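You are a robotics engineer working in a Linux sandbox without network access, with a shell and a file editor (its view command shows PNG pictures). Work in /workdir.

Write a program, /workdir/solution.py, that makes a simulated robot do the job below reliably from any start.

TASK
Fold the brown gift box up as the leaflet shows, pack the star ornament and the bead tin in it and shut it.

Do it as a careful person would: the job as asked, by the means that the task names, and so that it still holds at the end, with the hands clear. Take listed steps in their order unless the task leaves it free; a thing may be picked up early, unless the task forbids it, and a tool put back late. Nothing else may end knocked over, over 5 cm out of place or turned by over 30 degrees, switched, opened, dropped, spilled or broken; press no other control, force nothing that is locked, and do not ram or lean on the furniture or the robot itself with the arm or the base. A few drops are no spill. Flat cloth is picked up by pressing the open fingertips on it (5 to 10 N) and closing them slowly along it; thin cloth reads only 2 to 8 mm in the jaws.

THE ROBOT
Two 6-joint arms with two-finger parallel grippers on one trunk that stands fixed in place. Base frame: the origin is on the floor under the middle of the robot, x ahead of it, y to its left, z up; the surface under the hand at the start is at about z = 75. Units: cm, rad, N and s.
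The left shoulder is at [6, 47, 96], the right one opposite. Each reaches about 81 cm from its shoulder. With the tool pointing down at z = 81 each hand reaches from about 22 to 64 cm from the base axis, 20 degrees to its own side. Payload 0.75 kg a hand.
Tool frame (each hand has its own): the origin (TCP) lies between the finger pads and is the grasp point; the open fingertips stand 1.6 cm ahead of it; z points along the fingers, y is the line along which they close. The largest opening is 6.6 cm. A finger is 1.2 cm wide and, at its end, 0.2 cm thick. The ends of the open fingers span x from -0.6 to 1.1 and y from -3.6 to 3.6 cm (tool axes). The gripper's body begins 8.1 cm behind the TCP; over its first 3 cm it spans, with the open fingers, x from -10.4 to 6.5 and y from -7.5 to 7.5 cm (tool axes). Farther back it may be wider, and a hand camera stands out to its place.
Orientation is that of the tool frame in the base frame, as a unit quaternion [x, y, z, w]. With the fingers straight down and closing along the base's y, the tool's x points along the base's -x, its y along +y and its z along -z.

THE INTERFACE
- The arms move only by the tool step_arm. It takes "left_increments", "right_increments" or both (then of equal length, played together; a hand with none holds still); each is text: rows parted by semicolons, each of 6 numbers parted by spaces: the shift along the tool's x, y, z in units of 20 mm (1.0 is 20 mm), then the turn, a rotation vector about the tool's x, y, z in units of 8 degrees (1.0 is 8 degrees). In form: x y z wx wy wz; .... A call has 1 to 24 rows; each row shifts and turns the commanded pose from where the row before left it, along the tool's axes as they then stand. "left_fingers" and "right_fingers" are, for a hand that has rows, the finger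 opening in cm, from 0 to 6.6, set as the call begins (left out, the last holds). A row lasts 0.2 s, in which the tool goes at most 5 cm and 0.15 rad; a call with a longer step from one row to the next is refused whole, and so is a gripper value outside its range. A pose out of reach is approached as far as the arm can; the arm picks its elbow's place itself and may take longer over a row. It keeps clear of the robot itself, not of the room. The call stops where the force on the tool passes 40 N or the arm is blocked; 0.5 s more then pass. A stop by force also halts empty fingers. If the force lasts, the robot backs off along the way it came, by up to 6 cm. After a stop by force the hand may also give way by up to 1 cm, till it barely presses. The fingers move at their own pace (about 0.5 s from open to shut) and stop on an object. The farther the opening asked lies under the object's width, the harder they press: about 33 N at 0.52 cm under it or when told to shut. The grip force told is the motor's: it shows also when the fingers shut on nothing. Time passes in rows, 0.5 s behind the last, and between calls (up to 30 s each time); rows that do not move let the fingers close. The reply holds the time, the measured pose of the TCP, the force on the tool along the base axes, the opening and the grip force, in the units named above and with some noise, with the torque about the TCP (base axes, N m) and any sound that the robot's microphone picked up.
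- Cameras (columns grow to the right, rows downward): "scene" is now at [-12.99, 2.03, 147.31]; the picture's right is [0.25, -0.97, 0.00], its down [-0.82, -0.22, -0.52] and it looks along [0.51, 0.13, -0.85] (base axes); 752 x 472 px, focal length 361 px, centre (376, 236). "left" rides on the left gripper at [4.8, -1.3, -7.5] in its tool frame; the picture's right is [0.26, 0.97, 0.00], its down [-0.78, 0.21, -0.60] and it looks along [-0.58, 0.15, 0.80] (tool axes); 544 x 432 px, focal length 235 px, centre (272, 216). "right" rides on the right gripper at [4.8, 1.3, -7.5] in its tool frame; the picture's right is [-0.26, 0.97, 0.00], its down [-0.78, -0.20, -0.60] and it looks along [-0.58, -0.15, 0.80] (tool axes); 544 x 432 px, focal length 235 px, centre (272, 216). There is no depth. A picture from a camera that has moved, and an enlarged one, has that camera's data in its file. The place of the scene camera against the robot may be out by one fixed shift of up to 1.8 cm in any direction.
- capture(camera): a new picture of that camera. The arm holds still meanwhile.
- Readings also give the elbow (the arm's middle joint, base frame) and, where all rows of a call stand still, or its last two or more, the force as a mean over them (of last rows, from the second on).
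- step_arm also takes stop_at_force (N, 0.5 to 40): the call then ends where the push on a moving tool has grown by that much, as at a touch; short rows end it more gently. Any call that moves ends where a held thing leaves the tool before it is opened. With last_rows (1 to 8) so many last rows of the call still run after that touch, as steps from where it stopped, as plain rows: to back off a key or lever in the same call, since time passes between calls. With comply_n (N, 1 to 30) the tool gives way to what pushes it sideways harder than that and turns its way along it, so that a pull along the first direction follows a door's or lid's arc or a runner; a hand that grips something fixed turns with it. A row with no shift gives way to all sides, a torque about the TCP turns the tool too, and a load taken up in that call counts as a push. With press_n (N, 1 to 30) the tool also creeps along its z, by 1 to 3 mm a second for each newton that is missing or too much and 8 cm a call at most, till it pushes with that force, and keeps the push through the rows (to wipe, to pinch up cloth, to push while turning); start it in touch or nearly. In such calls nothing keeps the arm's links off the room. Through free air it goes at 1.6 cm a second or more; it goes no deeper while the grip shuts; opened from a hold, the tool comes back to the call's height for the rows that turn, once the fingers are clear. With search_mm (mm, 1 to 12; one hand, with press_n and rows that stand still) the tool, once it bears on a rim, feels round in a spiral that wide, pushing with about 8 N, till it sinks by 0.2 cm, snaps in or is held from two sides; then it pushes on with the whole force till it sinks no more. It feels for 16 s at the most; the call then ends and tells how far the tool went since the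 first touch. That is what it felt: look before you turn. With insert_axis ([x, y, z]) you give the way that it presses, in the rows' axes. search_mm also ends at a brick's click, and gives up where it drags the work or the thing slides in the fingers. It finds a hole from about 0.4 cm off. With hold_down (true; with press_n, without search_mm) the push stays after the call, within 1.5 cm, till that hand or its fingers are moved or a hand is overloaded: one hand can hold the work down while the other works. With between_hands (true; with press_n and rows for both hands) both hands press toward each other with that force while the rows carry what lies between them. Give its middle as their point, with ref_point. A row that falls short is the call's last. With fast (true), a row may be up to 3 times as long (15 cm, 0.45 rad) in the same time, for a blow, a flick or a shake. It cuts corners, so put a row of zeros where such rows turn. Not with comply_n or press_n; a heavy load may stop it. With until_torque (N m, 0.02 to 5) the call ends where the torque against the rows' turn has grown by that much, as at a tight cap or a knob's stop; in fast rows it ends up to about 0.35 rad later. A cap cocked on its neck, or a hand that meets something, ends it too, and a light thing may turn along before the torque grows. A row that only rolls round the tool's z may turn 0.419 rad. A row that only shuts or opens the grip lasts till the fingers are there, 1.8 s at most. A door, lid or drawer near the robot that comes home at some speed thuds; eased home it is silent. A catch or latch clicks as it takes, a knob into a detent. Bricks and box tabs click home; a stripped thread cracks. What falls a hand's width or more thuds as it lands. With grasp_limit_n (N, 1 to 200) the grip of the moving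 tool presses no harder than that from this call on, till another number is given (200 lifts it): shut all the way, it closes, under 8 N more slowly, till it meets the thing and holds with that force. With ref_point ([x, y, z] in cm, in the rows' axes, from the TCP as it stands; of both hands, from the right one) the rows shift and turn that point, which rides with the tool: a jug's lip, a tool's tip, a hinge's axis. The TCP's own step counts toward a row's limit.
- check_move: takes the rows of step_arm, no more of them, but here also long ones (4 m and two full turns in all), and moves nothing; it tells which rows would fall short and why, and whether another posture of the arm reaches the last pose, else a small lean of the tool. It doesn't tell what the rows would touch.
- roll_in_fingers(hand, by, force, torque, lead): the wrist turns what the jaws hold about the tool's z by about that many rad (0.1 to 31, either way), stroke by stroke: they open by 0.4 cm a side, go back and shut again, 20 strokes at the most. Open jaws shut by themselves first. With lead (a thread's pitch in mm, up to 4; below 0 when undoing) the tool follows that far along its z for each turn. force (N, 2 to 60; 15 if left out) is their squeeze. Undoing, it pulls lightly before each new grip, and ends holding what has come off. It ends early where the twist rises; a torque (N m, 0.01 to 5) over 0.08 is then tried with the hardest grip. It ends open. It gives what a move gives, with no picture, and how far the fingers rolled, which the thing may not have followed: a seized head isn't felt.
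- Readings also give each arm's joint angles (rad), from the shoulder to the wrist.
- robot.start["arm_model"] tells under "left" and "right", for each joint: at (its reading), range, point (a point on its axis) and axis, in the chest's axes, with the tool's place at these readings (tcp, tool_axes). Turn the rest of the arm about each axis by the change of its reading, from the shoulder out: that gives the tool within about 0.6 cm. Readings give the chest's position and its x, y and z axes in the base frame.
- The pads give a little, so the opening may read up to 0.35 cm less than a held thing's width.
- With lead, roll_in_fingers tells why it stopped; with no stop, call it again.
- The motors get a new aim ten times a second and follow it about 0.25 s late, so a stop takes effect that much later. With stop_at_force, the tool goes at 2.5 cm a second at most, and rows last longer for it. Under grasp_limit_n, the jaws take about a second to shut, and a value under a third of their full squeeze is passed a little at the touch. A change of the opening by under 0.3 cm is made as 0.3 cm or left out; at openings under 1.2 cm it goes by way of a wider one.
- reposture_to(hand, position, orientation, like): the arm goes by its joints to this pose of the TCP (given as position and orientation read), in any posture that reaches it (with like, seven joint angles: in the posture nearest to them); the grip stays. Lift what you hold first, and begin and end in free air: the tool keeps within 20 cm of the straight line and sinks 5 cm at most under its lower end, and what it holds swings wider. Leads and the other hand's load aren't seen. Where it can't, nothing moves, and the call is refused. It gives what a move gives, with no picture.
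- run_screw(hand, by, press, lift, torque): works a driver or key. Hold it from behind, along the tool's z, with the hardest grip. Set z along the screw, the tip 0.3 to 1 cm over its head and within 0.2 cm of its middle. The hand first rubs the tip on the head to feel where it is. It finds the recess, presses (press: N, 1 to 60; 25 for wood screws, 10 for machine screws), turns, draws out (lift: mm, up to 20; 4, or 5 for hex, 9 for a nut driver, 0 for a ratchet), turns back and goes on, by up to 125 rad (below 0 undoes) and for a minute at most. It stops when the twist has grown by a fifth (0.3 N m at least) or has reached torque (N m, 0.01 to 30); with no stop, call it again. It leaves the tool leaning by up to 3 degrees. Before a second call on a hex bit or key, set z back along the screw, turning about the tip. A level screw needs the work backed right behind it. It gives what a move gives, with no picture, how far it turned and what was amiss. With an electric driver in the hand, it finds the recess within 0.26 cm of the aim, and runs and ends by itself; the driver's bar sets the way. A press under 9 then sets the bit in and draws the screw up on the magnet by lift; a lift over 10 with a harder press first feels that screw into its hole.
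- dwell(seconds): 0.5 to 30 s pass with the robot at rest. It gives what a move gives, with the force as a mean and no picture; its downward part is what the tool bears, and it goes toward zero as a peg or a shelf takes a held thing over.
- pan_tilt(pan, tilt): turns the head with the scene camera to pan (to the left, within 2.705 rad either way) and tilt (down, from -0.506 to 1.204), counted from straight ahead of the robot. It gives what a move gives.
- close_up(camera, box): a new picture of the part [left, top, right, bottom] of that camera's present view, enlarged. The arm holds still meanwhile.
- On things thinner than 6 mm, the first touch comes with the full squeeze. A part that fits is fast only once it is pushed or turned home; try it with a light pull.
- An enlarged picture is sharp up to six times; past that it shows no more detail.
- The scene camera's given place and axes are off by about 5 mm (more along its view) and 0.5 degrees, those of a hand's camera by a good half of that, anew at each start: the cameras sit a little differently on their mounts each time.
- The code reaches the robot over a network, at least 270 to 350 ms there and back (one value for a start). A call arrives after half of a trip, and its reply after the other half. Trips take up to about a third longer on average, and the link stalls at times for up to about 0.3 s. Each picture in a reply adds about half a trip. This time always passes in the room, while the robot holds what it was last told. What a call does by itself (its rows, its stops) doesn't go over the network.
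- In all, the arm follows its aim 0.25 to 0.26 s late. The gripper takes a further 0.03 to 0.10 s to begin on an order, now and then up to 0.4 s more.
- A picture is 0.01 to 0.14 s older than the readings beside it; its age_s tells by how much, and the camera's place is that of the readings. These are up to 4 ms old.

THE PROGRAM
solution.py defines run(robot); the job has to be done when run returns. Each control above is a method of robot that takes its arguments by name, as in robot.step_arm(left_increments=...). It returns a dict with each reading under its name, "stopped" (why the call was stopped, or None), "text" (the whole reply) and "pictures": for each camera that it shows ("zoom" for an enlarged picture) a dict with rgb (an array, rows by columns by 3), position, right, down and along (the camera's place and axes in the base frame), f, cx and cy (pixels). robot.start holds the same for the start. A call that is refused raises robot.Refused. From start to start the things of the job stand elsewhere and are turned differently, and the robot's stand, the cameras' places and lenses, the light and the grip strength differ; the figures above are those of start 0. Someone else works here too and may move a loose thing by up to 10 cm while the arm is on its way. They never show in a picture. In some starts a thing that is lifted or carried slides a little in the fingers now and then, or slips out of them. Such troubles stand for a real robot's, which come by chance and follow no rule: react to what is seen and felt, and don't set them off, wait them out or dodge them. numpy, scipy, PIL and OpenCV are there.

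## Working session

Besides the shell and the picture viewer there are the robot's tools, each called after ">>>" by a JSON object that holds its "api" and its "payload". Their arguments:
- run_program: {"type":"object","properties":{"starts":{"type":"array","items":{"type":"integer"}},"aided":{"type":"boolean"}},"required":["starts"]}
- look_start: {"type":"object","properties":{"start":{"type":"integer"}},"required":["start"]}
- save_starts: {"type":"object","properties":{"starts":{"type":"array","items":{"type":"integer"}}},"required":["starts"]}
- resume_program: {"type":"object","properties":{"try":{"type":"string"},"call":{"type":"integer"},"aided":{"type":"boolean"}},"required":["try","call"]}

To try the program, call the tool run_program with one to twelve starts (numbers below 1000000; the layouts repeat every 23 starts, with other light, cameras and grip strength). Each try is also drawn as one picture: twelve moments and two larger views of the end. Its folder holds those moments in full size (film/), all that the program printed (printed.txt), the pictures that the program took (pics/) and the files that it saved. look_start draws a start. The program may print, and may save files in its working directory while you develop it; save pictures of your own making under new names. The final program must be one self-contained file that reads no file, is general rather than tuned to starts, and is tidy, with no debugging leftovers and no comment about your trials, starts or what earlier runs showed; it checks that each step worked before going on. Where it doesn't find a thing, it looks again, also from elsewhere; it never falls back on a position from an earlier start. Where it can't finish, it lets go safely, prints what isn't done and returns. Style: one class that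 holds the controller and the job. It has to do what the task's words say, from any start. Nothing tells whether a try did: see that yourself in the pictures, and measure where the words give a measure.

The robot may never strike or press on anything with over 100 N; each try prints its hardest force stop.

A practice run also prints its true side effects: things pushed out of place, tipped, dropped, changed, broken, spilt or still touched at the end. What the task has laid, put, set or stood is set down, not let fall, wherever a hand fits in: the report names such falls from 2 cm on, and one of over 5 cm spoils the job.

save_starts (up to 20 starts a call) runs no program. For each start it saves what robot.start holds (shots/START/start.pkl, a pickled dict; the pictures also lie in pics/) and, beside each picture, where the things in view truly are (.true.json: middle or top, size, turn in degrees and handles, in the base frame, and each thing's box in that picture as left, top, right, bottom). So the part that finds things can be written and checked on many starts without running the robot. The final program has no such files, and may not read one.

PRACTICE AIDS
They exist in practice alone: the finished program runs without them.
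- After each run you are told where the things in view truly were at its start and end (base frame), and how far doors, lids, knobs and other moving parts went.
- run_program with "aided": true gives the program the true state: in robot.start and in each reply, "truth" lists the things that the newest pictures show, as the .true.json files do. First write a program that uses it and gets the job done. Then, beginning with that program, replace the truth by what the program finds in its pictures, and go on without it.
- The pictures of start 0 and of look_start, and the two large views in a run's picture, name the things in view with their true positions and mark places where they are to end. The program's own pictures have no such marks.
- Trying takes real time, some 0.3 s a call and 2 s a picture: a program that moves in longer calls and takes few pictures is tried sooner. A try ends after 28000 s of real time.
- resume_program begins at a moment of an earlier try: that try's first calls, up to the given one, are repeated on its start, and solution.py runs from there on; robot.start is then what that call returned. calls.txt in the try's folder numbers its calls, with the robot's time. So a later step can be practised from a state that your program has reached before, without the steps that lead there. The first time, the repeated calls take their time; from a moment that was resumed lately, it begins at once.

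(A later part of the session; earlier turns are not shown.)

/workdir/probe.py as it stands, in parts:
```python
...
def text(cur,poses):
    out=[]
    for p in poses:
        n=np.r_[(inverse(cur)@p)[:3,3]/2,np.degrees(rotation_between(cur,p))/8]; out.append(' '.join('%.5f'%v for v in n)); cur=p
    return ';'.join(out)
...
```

```bash
cd /workdir/runs/107_start265/pics && ls *.png | sort -n | tail -95 | tr '\n' ' '; echo; cat $(ls *.json | sort -n | tail -1) | head -c 600; echo; cd /workdir; sed -n 1,400p src/b_stages.py
```

```text
813_right.png 823_left.png 824_right.png 827_zoom.png 828_scene.png 830_left.png 831_zoom.png 840_left.png 841_zoom.png 847_left.png 850_zoom.png 852_left.png 853_zoom.png 859_right.png 871_left.png 872_right.png 876_zoom.png 877_scene.png 878_zoom.png 879_scene.png 881_left.png 882_zoom.png 891_left.png 893_zoom.png 895_left.png 896_zoom.png 897_left.png 901_left.png 916_left.png 917_left.png 919_zoom.png 920_scene.png 921_zoom.png 923_left.png 924_zoom.png 925_left.png 929_left.png 943_left.png 944_left.png 946_zoom.png 948_left.png 949_zoom.png 963_right.png 979_left.png 981_left.png 982_zoom.png 1007_left.png 1008_right.png 1011_zoom.png 1012_zoom.png 1013_scene.png 1015_left.png 1016_zoom.png 1022_left.png 1024_zoom.png 1026_left.png 1027_zoom.png 1036_right.png 1050_left.png 1051_right.png 1055_zoom.png 1057_left.png 1058_zoom.png 1071_right.png 1084_left.png 1086_left.png 1087_zoom.png 1110_left.png 1111_right.png 1114_zoom.png 1117_left.png 1118_zoom.png 1125_left.png 1128_zoom.png 1129_zoom.png 1132_left.png 1133_zoom.png 1141_left.png 1144_zoom.png 1145_zoom.png 1148_left.png 1149_zoom.png 1157_left.png 1160_zoom.png 1163_left.png 1164_zoom.png 1172_left.png 1175_zoom.png 1176_zoom.png 1177_zoom.png 1180_left.png 1181_zoom.png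 1189_left.png 1193_zoom.png 1194_zoom.png 
{"position": [-12.27, -1.27, 147.88], "right": [-0.1493, -0.9888, 0.0], "down": [-0.8044, 0.1215, -0.5816], "along": [0.5751, -0.0868, -0.8135], "f": 1613.3, "cx": 425.7, "cy": 256.7, "age_s": 0.1}


# ---------------------------------------------------------------------------- the things to pack

BOARD_HEIGHT, THING_HEIGHT = .6, 1.7


def ring(radius, count, phase=0., height=THING_HEIGHT):
    angles = phase + np.arange(count) * 360 / count
    return np.stack([radius * cos(angles), radius * sin(angles), np.full(count, height)], -1)


def marks(on, off):
    """Points that show a thing's colour and points that do not, with their weights."""
    on, off = np.vstack(on), np.vstack(off)
    return np.vstack([on, off]), np.r_[np.full(len(on), 1 / len(on)), np.full(len(off), -1 / len(off))]


# A point of the star lies on its x axis, and the jaws take it by two notches, `middle` from its centre.
# The tin has one look with its label up and one with it down. `seat` is a thing's place in the box.
THINGS = {
    'star ornament': Record(
        colour='silver', twist=36, turns=np.arange(0, 360, 72), middle=-.8, width=(2.7, 5.2), seat=(-3.3, -.2),
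        looks=[marks([ring(2.4, 5), ring(1.9, 5, -9), ring(1.9, 5, 9), ring(1.2, 5, 36), ring(.6, 5)],
                     [ring(1.9, 5, 36), ring(2.4, 5, -16), ring(2.4, 5, 16), ring(3.2, 10), ring(2.7, 5, 36)])]),
    'bead tin': Record(
        colour='red', twist=0, turns=np.arange(0, 180, 20), middle=0., width=(4.1, 5.2), seat=(3.3, -.2),
        looks=[marks([ring(1.85, 16), ring(2.2, 16, 11)], [ring(1.3, 16), ring(2.7, 16, 11)]),
               marks([ring(.9, 12), ring(2.2, 16), ring(2.2, 16, 11, .2)], [ring(2.9, 16, 0, .85), ring(3.4, 16, 11, .85)])]),
}

# ---------------------------------------------------------------------------- the hands' paths
#
# A path function gives tip frames. Its `way` holds the free choices (where along an edge, how far to
# lean), as single numbers when the path is run and as arrays when the planner weighs all of them.

CREASES = {'right side': rz(90) @ shift(y=7.65), 'left side': rz(-90) @ shift(y=7.65), 'inner': shift(y=13.5)}
LENGTHS = {'right side': 5.12, 'left side': 5.12, 'inner': 5.32}
ROLLED, COVER, BACK_EARS = ('front', 'top', 'inner'), ('back', 'lid', 'flap'), ('right back ear', 'left back ear')
EAR_BEND, WING_BEND, SIDE_BEND, FLAP_REST = 148, 158, 141, 65
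SPRUNG_OPEN = dict(back=45, lid=24, flap=FLAP_REST)
CURL = [(0, 8, 37), (0, 14, 46), (0, 18, 58), (0, 19, 72), (0, 19, 87)]
RAISE = [(12, 15, 79), (24, 15, 67), (36, 15, 55), (48, 15, 43)]
# The front, top and inner angles, the tool's lean, the jaws' opening, the push inward and downward.
ROLL = [(50, 3, 52, 45, 5.6, 0, 0), (68, 12, 52, 42, 5.2, 2, 0), (82, 16, 58, 34, 4.6, 2, 1), (86, 20, 70, 24, 4.4, 1, 2),
        (88, 20, 86, 15, 4., 1, 2), (88, 20, 103, 9, 3.2, 0, 3), (88, 22, 119, 4, 2.4, 0, 3),
        (89, 28, 128, 0, 1.8, 0, 2), (90, 40, 126, 0, 1.3, 0, 2), (90, 55, 125, 0, .9, 0, 0)]
# The tilt of the whole box, then the back, lid and flap angles.
TILT = 25
ERECT = [(0, back, 8, -7) for back in np.linspace(45, 91, 24)]
CREASE_LID = [(0, 85, 22, 0), (0, 74, 41, 0), (0, 69, 49, 0), (0, 52, 26, 0)]
FOLD_FLAP = [(0, 41, 11, 30), (0, 39, 8, 60), (0, 36, 3, 90), (0, 33, 0, 120)]
LIFT_LID = [(0, 40, 4, 95), (0, 52, 8, 75), (0, 66, 10, 66)]
# The back and lid angles, how far up the lid the finger bears, the hand's slope and its push.
SWING = [(62, 12, 8.5, 23, 1.5), (68, 18, 4.6, 24, 2), (80, 18, 3.8, 24, 3), (90, 18, 3.8, 24, 4), (91, 28, 3.8, 23, 6),
         (91, 40, 3.8, 30, 6), (91, 50, 3.7, 35, 5), (91, 60, 3.7, 40, 5)]
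SWING_JAWS, TUCK_JAWS, TUCK_BEND, TUCK_SLOPE = 5.4, 3.4, 102, 50


def down(force):
    return np.array([0., 0., -force])


def face(angle):
    """The normal of a panel that has risen by this much from the front of the box; negative angles are for its back."""
    return np.array([0., -sin(angle), cos(angle)])


def pointing(lean, finger=0.):
    """Fingers down, the hand leaning toward x; the origin is at the finger that stands at y = `finger`."""
    return ry(lean) @ DOWN @ shift(y=-finger)


def back_off(tip, distance):
    return tip @ shift(z=-distance)


def above(tip, height):
    return shift(z=height) @ tip


def astride(name, way, across, height, roll=0., finger=0.):
    """The jaws square to a crease of the flat card, one finger `across` beyond it."""
    corner = shift(z=TIP_HALF_WIDTH * np.abs(sin(way.lean)))
    return CREASES[name] @ shift(way.along, across, height) @ rx(roll) @ corner @ pointing(way.lean, finger)


def clasp(name, shape, along, out, lean, skew=0.):
    """The jaws on both faces of a panel."""
    return panel_frame(name, shape) @ shift(along, out) @ rx(skew - 90) @ pointing(lean)


def side_grip(name, way, angle, out=3.):
    return clasp(name, {name: angle}, way.along, out, way.lean, min(0, 133 - angle))


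def ear_grip(name, way, angle, side=86.):
    """The jaws come down on an ear as if its side stood nearly upright, which it then will."""
    ear = PANELS[name]
    tip, upright = (clasp(name, {name: angle, ear.parent: slope}, 2.9 * ear.end, 3.4, ear.end * (90 + way.lean))
                    for slope in (side, max(side, 86)))
    return shift(*(tip - upright)[..., :3, 3].T) @ upright


def inner_grip(way, angles):
    shape = dict(zip(ROLLED, angles))
    return clasp('inner', shape, way.along, 3.2, way.lean, max(0, 45 - sum(angles)))


def front_push(way, angle, out=4.4):
    return panel_frame('front', {'front': angle}) @ shift(way.along, out, -.25) @ rx(-angle - 45) @ pointing(way.lean)


def rolling(way, front, top, inner, lean, opening, *_):
    """The inner finger on the inner wall, the outer one in front of the front wall."""
    contact = panel_frame('inner', dict(front=front, top=top, inner=inner)) @ shift(way.along, 3.2, -CARD / 2)
    return contact @ rx(-front - top - inner - lean) @ pointing(way.lean, -opening / 2)


def over_ears(way, shape):
    """The open jaws on the sloping corners of both back ears."""
    corners = []
    for side in ('left', 'right'):
        name = f'{side} back ear'
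        slope = np.linspace((3.9 * PANELS[name].end, 5.7, 0), (4.9 * PANELS[name].end, 3.78, 0), 40)
        slope = apply(panel_frame(name, shape), slope)
        corners.append(slope[np.abs(np.abs(slope[:, 0]) - 3.4).argmin()])
    return shift(*np.mean(corners, 0)) @ rx(way.lean) @ rz(90) @ DOWN


def finger_on(way):
    """Shut fingers on a spot of the flat card, the hand leaning toward a heading and spun about its axis."""
    return shift(way.x, way.y, CARD) @ rz(way.heading) @ ry(way.lean) @ rz(way.spin - way.heading) @ DOWN


def front_grip(way, height=2.):
    return back_off(shift(way.along, 7.82, 2) @ pointing(way.lean), height - 2)


def tilted(tilt):
    """The box tipped up on its front edge."""
    return shift(y=8.3) @ rx(-tilt) @ shift(y=-8.3)


def lowering(back=0., lid=0., flap=0.):
    """The box sinks back from its tilt while the flap stays up, which begins to raise the back wall."""
    tilt = max(0, TILT - back - .8 * lid)
    return [(tilt * (1 - k), back - 2 + (47 - back) * k, lid + (8 - lid) * min(1, 3 * k), flap - (7 + flap) * min(1, 4 * k))
            for k in np.linspace(0, 1, 24)]


def flap_grip(way, tilt, back, lid, flap):
    return tilted(tilt) @ clasp('flap', dict(back=back, lid=lid, flap=flap), way.along, 1.8, way.lean)


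def flap_folding(shape):
    """The angles by which the flap is folded in from where it stands, while the lid is drawn open."""
    ahead = [angles for angles in FOLD_FLAP if angles[3] > min(shape['flap'], 90) + 8]
    return [*np.linspace((0, *(shape[name] for name in COVER)), ahead[0], 1 + int((shape['back'] + shape['lid']) / 30 + 1)), *ahead[1:]]


def reopening(shape):
    return np.linspace((0, *(shape[name] for name in COVER)), (0, 70, 45, shape['flap']), 6)


def wing_grip(name, way, shape, angle):
    end = PANELS[name].end
    return clasp(name, {**shape, name: angle}, 11.5 * end, 3.25, end * (90 - way.lean))


def thing_grip(thing, way):
    """In the frame of the thing."""
    reach = (.6 - TIP_HALF_WIDTH * np.abs(sin(way.lean))) / cos(way.lean)
    return rz(way.turn) @ shift(thing.middle, 0, .95) @ pointing(way.lean) @ shift(z=reach)


def seated(thing, way, seat, height=0.):
    return shift(*seat, CARD + height) @ rz(way.heading - way.turn) @ thing_grip(thing, way)


def ferry(thing, way, place, seat, shape):
    """From over a thing's place to over its seat, keeping low till the box is near."""
    parts = np.linspace(0, 1, int(np.linalg.norm(seat - place[:2]) / 2) + 2)
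    spots, rim = place[:2] + parts[:, None] * (seat - place[:2]), rim_points(shape)
    in_the_way = (cdist(spots, rim[:, :2]) < 5.5) & (np.abs(place[:2]).max() > 6)
    heights = np.maximum.accumulate((in_the_way * (rim[:, 2] + 1.5)).max(1, initial=3.5))
    swing = (way.heading - way.turn - place[2] + 180) % 360 - 180
    return [shift(*spot, height) @ rz(place[2] + part * swing) @ thing_grip(thing, way)
            for part, spot, height in zip(parts, spots, heights)]


def top_press(way):
    return shift(way.along, 7.53, 5.6) @ ry(way.lean) @ rz(way.spin) @ DOWN


def front_press(way):
    return shift(way.along, 7.6, 5.55) @ rz(way.heading) @ rx(-50) @ DOWN


def lid_push(way, back, lid, out, slope, *_, gap=0.):
    """The upper finger on the lid, the lower one behind the back wall."""
    contact = panel_frame('lid', dict(back=back, lid=lid)) @ shift(0, out, -CARD / 2 - gap)
    return shift(*contact[:3, 3]) @ rx(90 - slope) @ pointing(way.lean, SWING_JAWS / 2)


def tucking(way, name, lid, flap, out, slope=TUCK_SLOPE, gap=0.):
    """The lower finger on the flap, or the upper one on the lid."""
    contact = panel_frame(name, dict(back=90, lid=lid, flap=flap)) @ shift(0, out, -CARD / 2 - gap)
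    finger = TUCK_JAWS / 2 if name == 'flap' else -TUCK_JAWS / 2
    return shift(*contact[:3, 3]) @ rx(slope - 90) @ pointing(way.lean, finger)


def tuck_force(lid, flap, out, rest):
    """The push that bends the flap from its rest; it aims at the lid's hinge, so that the lid stays."""
    frame = panel_frame('flap', dict(back=90, lid=lid, flap=flap))
    aim = unit(panel_frame('lid', dict(back=90))[:3, 3] - apply(frame, [(0, out, 0)])[0])
    return aim * .42 * max(0, flap - rest) / out / (aim @ frame[:3, 2])


# ---------------------------------------------------------------------------- the stages of the job


def task(path, cost, shape=None, touched=(), opening=1., slack=.5, room=.9, **choices):
    """One hand's part in a stage: the tool frames of every way to do it, and what each costs by itself.

    The hand should keep `room` from a box of this `shape`, and `slack` of its reach in reserve.
    """
    choices['flip'] = (0, 180)
    values = grid(*choices.values())
    ways = Record(**dict(zip(choices, values.T)))
    tools = np.stack([tip @ rz(ways.flip) @ TIP_TO_TOOL for tip in path(ways)], 1)
    costs = cost(ways) + shortfall((apply(tools, BODY[:, :3])[..., 2] - BODY[:, 3]).min((1, 2)) - .5, 2.5)
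    if shape is not None:
        balls = hand_balls(opening)[:-2]
        gap = clearance(apply(tools, balls[:, :3]), balls[:, 3], panel_blocks(shape, but=touched)).min(-1)
        costs += 3 * np.maximum(0, room - gap) + 10 * (gap < room - 1.2)
    return Record(names=list(choices), values=values, tools=tools, costs=costs, opening=opening, slack=slack)


def way_of(task, lead, option):
    return Record(hand=HANDS[lead], index=(lead, option), **dict(zip(task.names, task.values[option])))


def plain(way):
    return np.abs(way.lean) / 25 + np.abs(getattr(way, 'along', 0)) / 12


def leans(limit, step=10):
    return np.arange(-limit, limit + 1, step)


def pressing(shape, xs, ys):
    return task(lambda way: [back_off(finger_on(way), 3), finger_on(way)],
                lambda way: (way.lean / 35) ** 2 + np.abs(way.x) / 30, shape, ('base',), 0, 1, 1.6,
                x=xs, y=ys, lean=(4, 20, 34, 46), heading=range(0, 360, 45), spin=(0, 45, 90, 135))


def pressing_top(along):
    return task(lambda way: [above(top_press(way), 3), top_press(way)], lambda way: (way.lean / 24) ** 2 + np.abs(way.along) / 30,
                opening=0, slack=2.5, along=along, lean=leans(36, 12), spin=(45, 90, 135))


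def holding_front(tilt=0):
    return task(lambda way: [front_grip(way, 8.1), front_grip(way), tilted(tilt) @ front_grip(way)], plain,
                along=(-4, 0, 4), lean=leans(40))


def carrying(name, angle):
    return task(lambda way: [back_off(side_grip(name, way, angle), 4.6), side_grip(name, way, angle)], plain,
                along=(-3, 0, 3), lean=leans(40, 20))


def fetching(thing, pose, seat=None, shape=None):
    """Take a thing that lies at a pose in the box frame and, if a seat is given, set it down there."""
    def path(way):
        grip = pose @ thing_grip(thing, way)
        onward = ferry(thing, way, place_of(pose), seat, shape) + [seated(thing, way, seat)] if shape else []
        return [back_off(grip, 7), grip] + onward

    return task(path, plain, shape, ('base',), 5.8, room=1.5, turn=thing.turns, lean=leans(30), heading=range(0, 360, 30))


def ear_task(name, shape):
    return task(lambda way: [back_off(ear_grip(name, way, shape.get(name, 0), 78), 4.6)]
                + [ear_grip(name, way, angle) for angle in np.linspace(shape.get(name, 0), EAR_BEND, 7)]
                + [back_off(ear_grip(name, way, 86), 4)], plain, lean=leans(24, 6))


def wing_task(name, shape):
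    return task(lambda way: [back_off(wing_grip(name, way, shape, shape.get(name, 0)), 4)]
                + [wing_grip(name, way, shape, angle) for angle in np.linspace(shape.get(name, 0), WING_BEND, 7)]
                + [back_off(wing_grip(name, way, shape, 90), 4)], lambda way: np.abs(way.lean - 24) / 12,
                shape, (name, 'flap', 'lid'), lean=(14, 19, 24, 30, 36))


def flap_task(shape):
    def path(way):
        grips = [flap_grip(way, *angles) for angles in flap_folding(shape) + LIFT_LID[-1:]]
        return [back_off(grips[0], 5), *grips, back_off(flap_grip(way, 0, 44, 12, 68), 4)]

    return task(path, plain, {**shape, 'back': 35, 'lid': 5}, ('flap',), .3, along=(-4, -2, 0, 2, 4), lean=leans(40, 8))


def reopening_task(shape):
    def path(way):
        grips = [flap_grip(way, *angles) for angles in reopening(shape)]
        return [back_off(grips[0], 5), *grips]

    return task(path, plain, along=(-4, 0, 4), lean=leans(40, 8))


def pinch_task(name, along, lean):
    return task(lambda way: [astride(name, way, 2, 5)] + [astride(name, way, -.5, .3, roll, -2.8) for roll in (-8, 20, 40)],
                lambda way: (way.lean / 16) ** 2 + np.abs(way.along) / 12, opening=6, slack=1.2, along=along, lean=lean)


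def job_stages():
    """The stages in their order, each with the shape that the box then has and the tasks of the hands.

    One hand leads with the first task. The other does the second meanwhile, and a third once the first has ended.
    A spare stage is only done if something has gone amiss.
    """
    stages, shape = {}, {}

    def add(key, *tasks, then=None, spare=False):
        stages[key] = Record(shape=dict(shape), tasks=list(tasks), spare=spare, failures=[])
        shape.update(then or {})

    for name in ('right side', 'left side'):
        choices = dict(along=(-6, -3, 0, 3, 6), lean=leans(30, 7.5))
        add(('pinch', name), pinch_task(name, **choices), then={name: 80})
        add(('bend', name), task(lambda way: [back_off(side_grip(name, way, 72), 4.6)]
                                 + [side_grip(name, way, angle, 2.5) for angle in np.linspace(72, SIDE_BEND, 5)], plain, **choices))
    for name in BACK_EARS:
        add(('ear', name), ear_task(name, shape), pressing(shape, (-3, 3), (5, 11, 17)), then={name: 85})
    add(('pinch', 'inner'), pinch_task('inner', (-1.2, 0, 1.2), leans(30, 7.5)), then=dict(top=3, inner=30))
    for name in ('right front ear', 'left front ear'):
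        add(('ear', name), ear_task(name, shape), pressing(shape, (-3, 3), (-22, -15, -2, 11)), then={name: 85})
    choices = dict(along=(-1, 0, 1), lean=leans(40, 8))
    add(('curl',), task(lambda way: [back_off(inner_grip(way, CURL[0]), 4.4)] + [inner_grip(way, k) for k in CURL[:3]], plain, **choices),
        then=dict(top=18, inner=58))
    add(('raise',), task(lambda way: [inner_grip(way, k) for k in (CURL[2], CURL[-1], RAISE[1], RAISE[-1])], plain, **choices),
        pressing(shape, (-3, 0, 3), (-3.5, -1)), then=dict(front=26, top=3, inner=52))
    add(('push',), task(lambda way: [front_push(way, 15, 8)] + [front_push(way, angle) for angle in (15, 50, 86)], plain,
                        along=(-4, 0, 4), lean=leans(40)),
        pressing(shape, (-3, 0, 3), (-3.5, -1)), then=dict(front=49))
    for name in BACK_EARS:
        add(('ear meanwhile', name), ear_task(name, shape), pressing(shape, (-3, 0, 3), (0, 2.5)), spare=True)
    add(('roll',), task(lambda way: [shift(y=2.5) @ rolling(way, *ROLL[0])] + [rolling(way, *k) for k in ROLL[1::2]]
                        + [above(rolling(way, *ROLL[-1]), -1)], plain,
                        {**shape, 'right side': 90, 'left side': 90}, (*ROLLED, 'right front ear', 'left front ear'), 3,
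                        along=(-5, -2.5, 0, 2.5, 5), lean=leans(40)),
        task(lambda way: [above(over_ears(way, shape), 3), over_ears(way, shape)], plain, opening=WIDE, slack=1.5,
             lean=(-10, 0, 10, 20, 30)),
        pressing_top((-6, -4, 4, 6)),
        then={'front': 90, 'top': 90, 'inner': 90, 'right side': 90, 'left side': 90})
    add(('press',), pressing_top((-3, 0, 3)), spare=True)
    for name in BACK_EARS:
        add(('ear again', name), ear_task(name, shape), holding_front(), spare=True)
    add(('back',), task(lambda way: [back_off(flap_grip(way, *lowering()[0]), 7)]
                        + [flap_grip(way, *k) for k in lowering()[::7] + ERECT[11::12] + CREASE_LID[1:]], plain,
                        along=(-3, 0, 3), lean=leans(40)),
        holding_front(TILT), then=dict(back=40, lid=10))
    for name in ('right wing', 'left wing'):
        add(('wing', name), wing_task(name, shape), holding_front(), then={name: 90})
    add(('flap',), flap_task({**shape, 'flap': -9}), holding_front(), then=dict(back=39, lid=13, flap=FLAP_REST))
    for name, thing in THINGS.items():
        add(('seat', name), task(lambda way: [seated(thing, way, thing.seat, height) for height in (0, 6.5)], plain, shape,
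                                 ('base',), 5.8, room=1.5, turn=(0,), lean=leans(30), heading=range(0, 360, 30)))
    add(('shut',), task(lambda way: [back_off(lid_push(way, 37, 13, 11.5, 18, gap=1.2), 2.5)] + [lid_push(way, *k) for k in SWING[1::2]], plain,
                        opening=SWING_JAWS, lean=leans(40)),
        task(lambda way: [top_press(way), front_press(way), shift(0, 4, 7) @ front_press(way)],
             lambda way: np.abs(way.heading) / 25, opening=0, along=(0,), lean=(0,), heading=leans(30, 15), spin=(-60, 60)),
        task(lambda way: [back_off(tucking(way, 'flap', 50, 65, 2.3), 3), tucking(way, 'flap', 50, TUCK_BEND, 2.3),
                          tucking(way, 'flap', 80, TUCK_BEND, 2.5), tucking(way, 'lid', 81, 0, 12.9, 75),
                          tucking(way, 'lid', 90, 0, 12.7, 90)], plain, opening=TUCK_JAWS, lean=leans(30)))
    add(('reopen',), reopening_task(dict(back=88, lid=76, flap=10)), spare=True)
    return stages
```

```bash
cd /workdir/runs/107_start265/pics && cat > /tmp/m.py <<'E'
import sys
from PIL import Image, ImageDraw
out=sys.argv[1]; n=int(sys.argv[2]); W=int(sys.argv[3]); fs=sys.argv[4:]
H=int(W*.8)
M=Image.new('RGB',(W*n,H*((len(fs)+n-1)//n)))
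for k,f in enumerate(fs):
    im=Image.open(f).convert('RGB')
    if 'left' in f.split('/')[-1] or 'right' in f.split('/')[-1]: im=im.rotate(180)
    im.thumbnail((W,H)); ImageDraw.Draw(im).text((3,3),f.split('/')[-1],fill=(255,255,0))
    M.paste(im,((k%n)*W,(k//n)*H))
M.save(out)
E
python /tmp/m.py /tmp/a.png 4 440 946_zoom.png 963_right.png 979_left.png 981_left.png 982_zoom.png 1007_left.png 1008_right.png 1011_zoom.png 1012_zoom.png 1015_left.png 1016_zoom.png 1022_left.png 1024_zoom.png 1036_right.png 1055_zoom.png 1058_zoom.png
python /tmp/m.py /tmp/b.png 4 440 1086_left.png 1087_zoom.png 1110_left.png 1111_right.png 1114_zoom.png 1117_left.png 1118_zoom.png 1125_left.png 1128_zoom.png 1132_left.png 1141_left.png 1144_zoom.png 1148_left.png 1157_left.png 1180_left.png 1189_left.png
```

```text
(no output)
```

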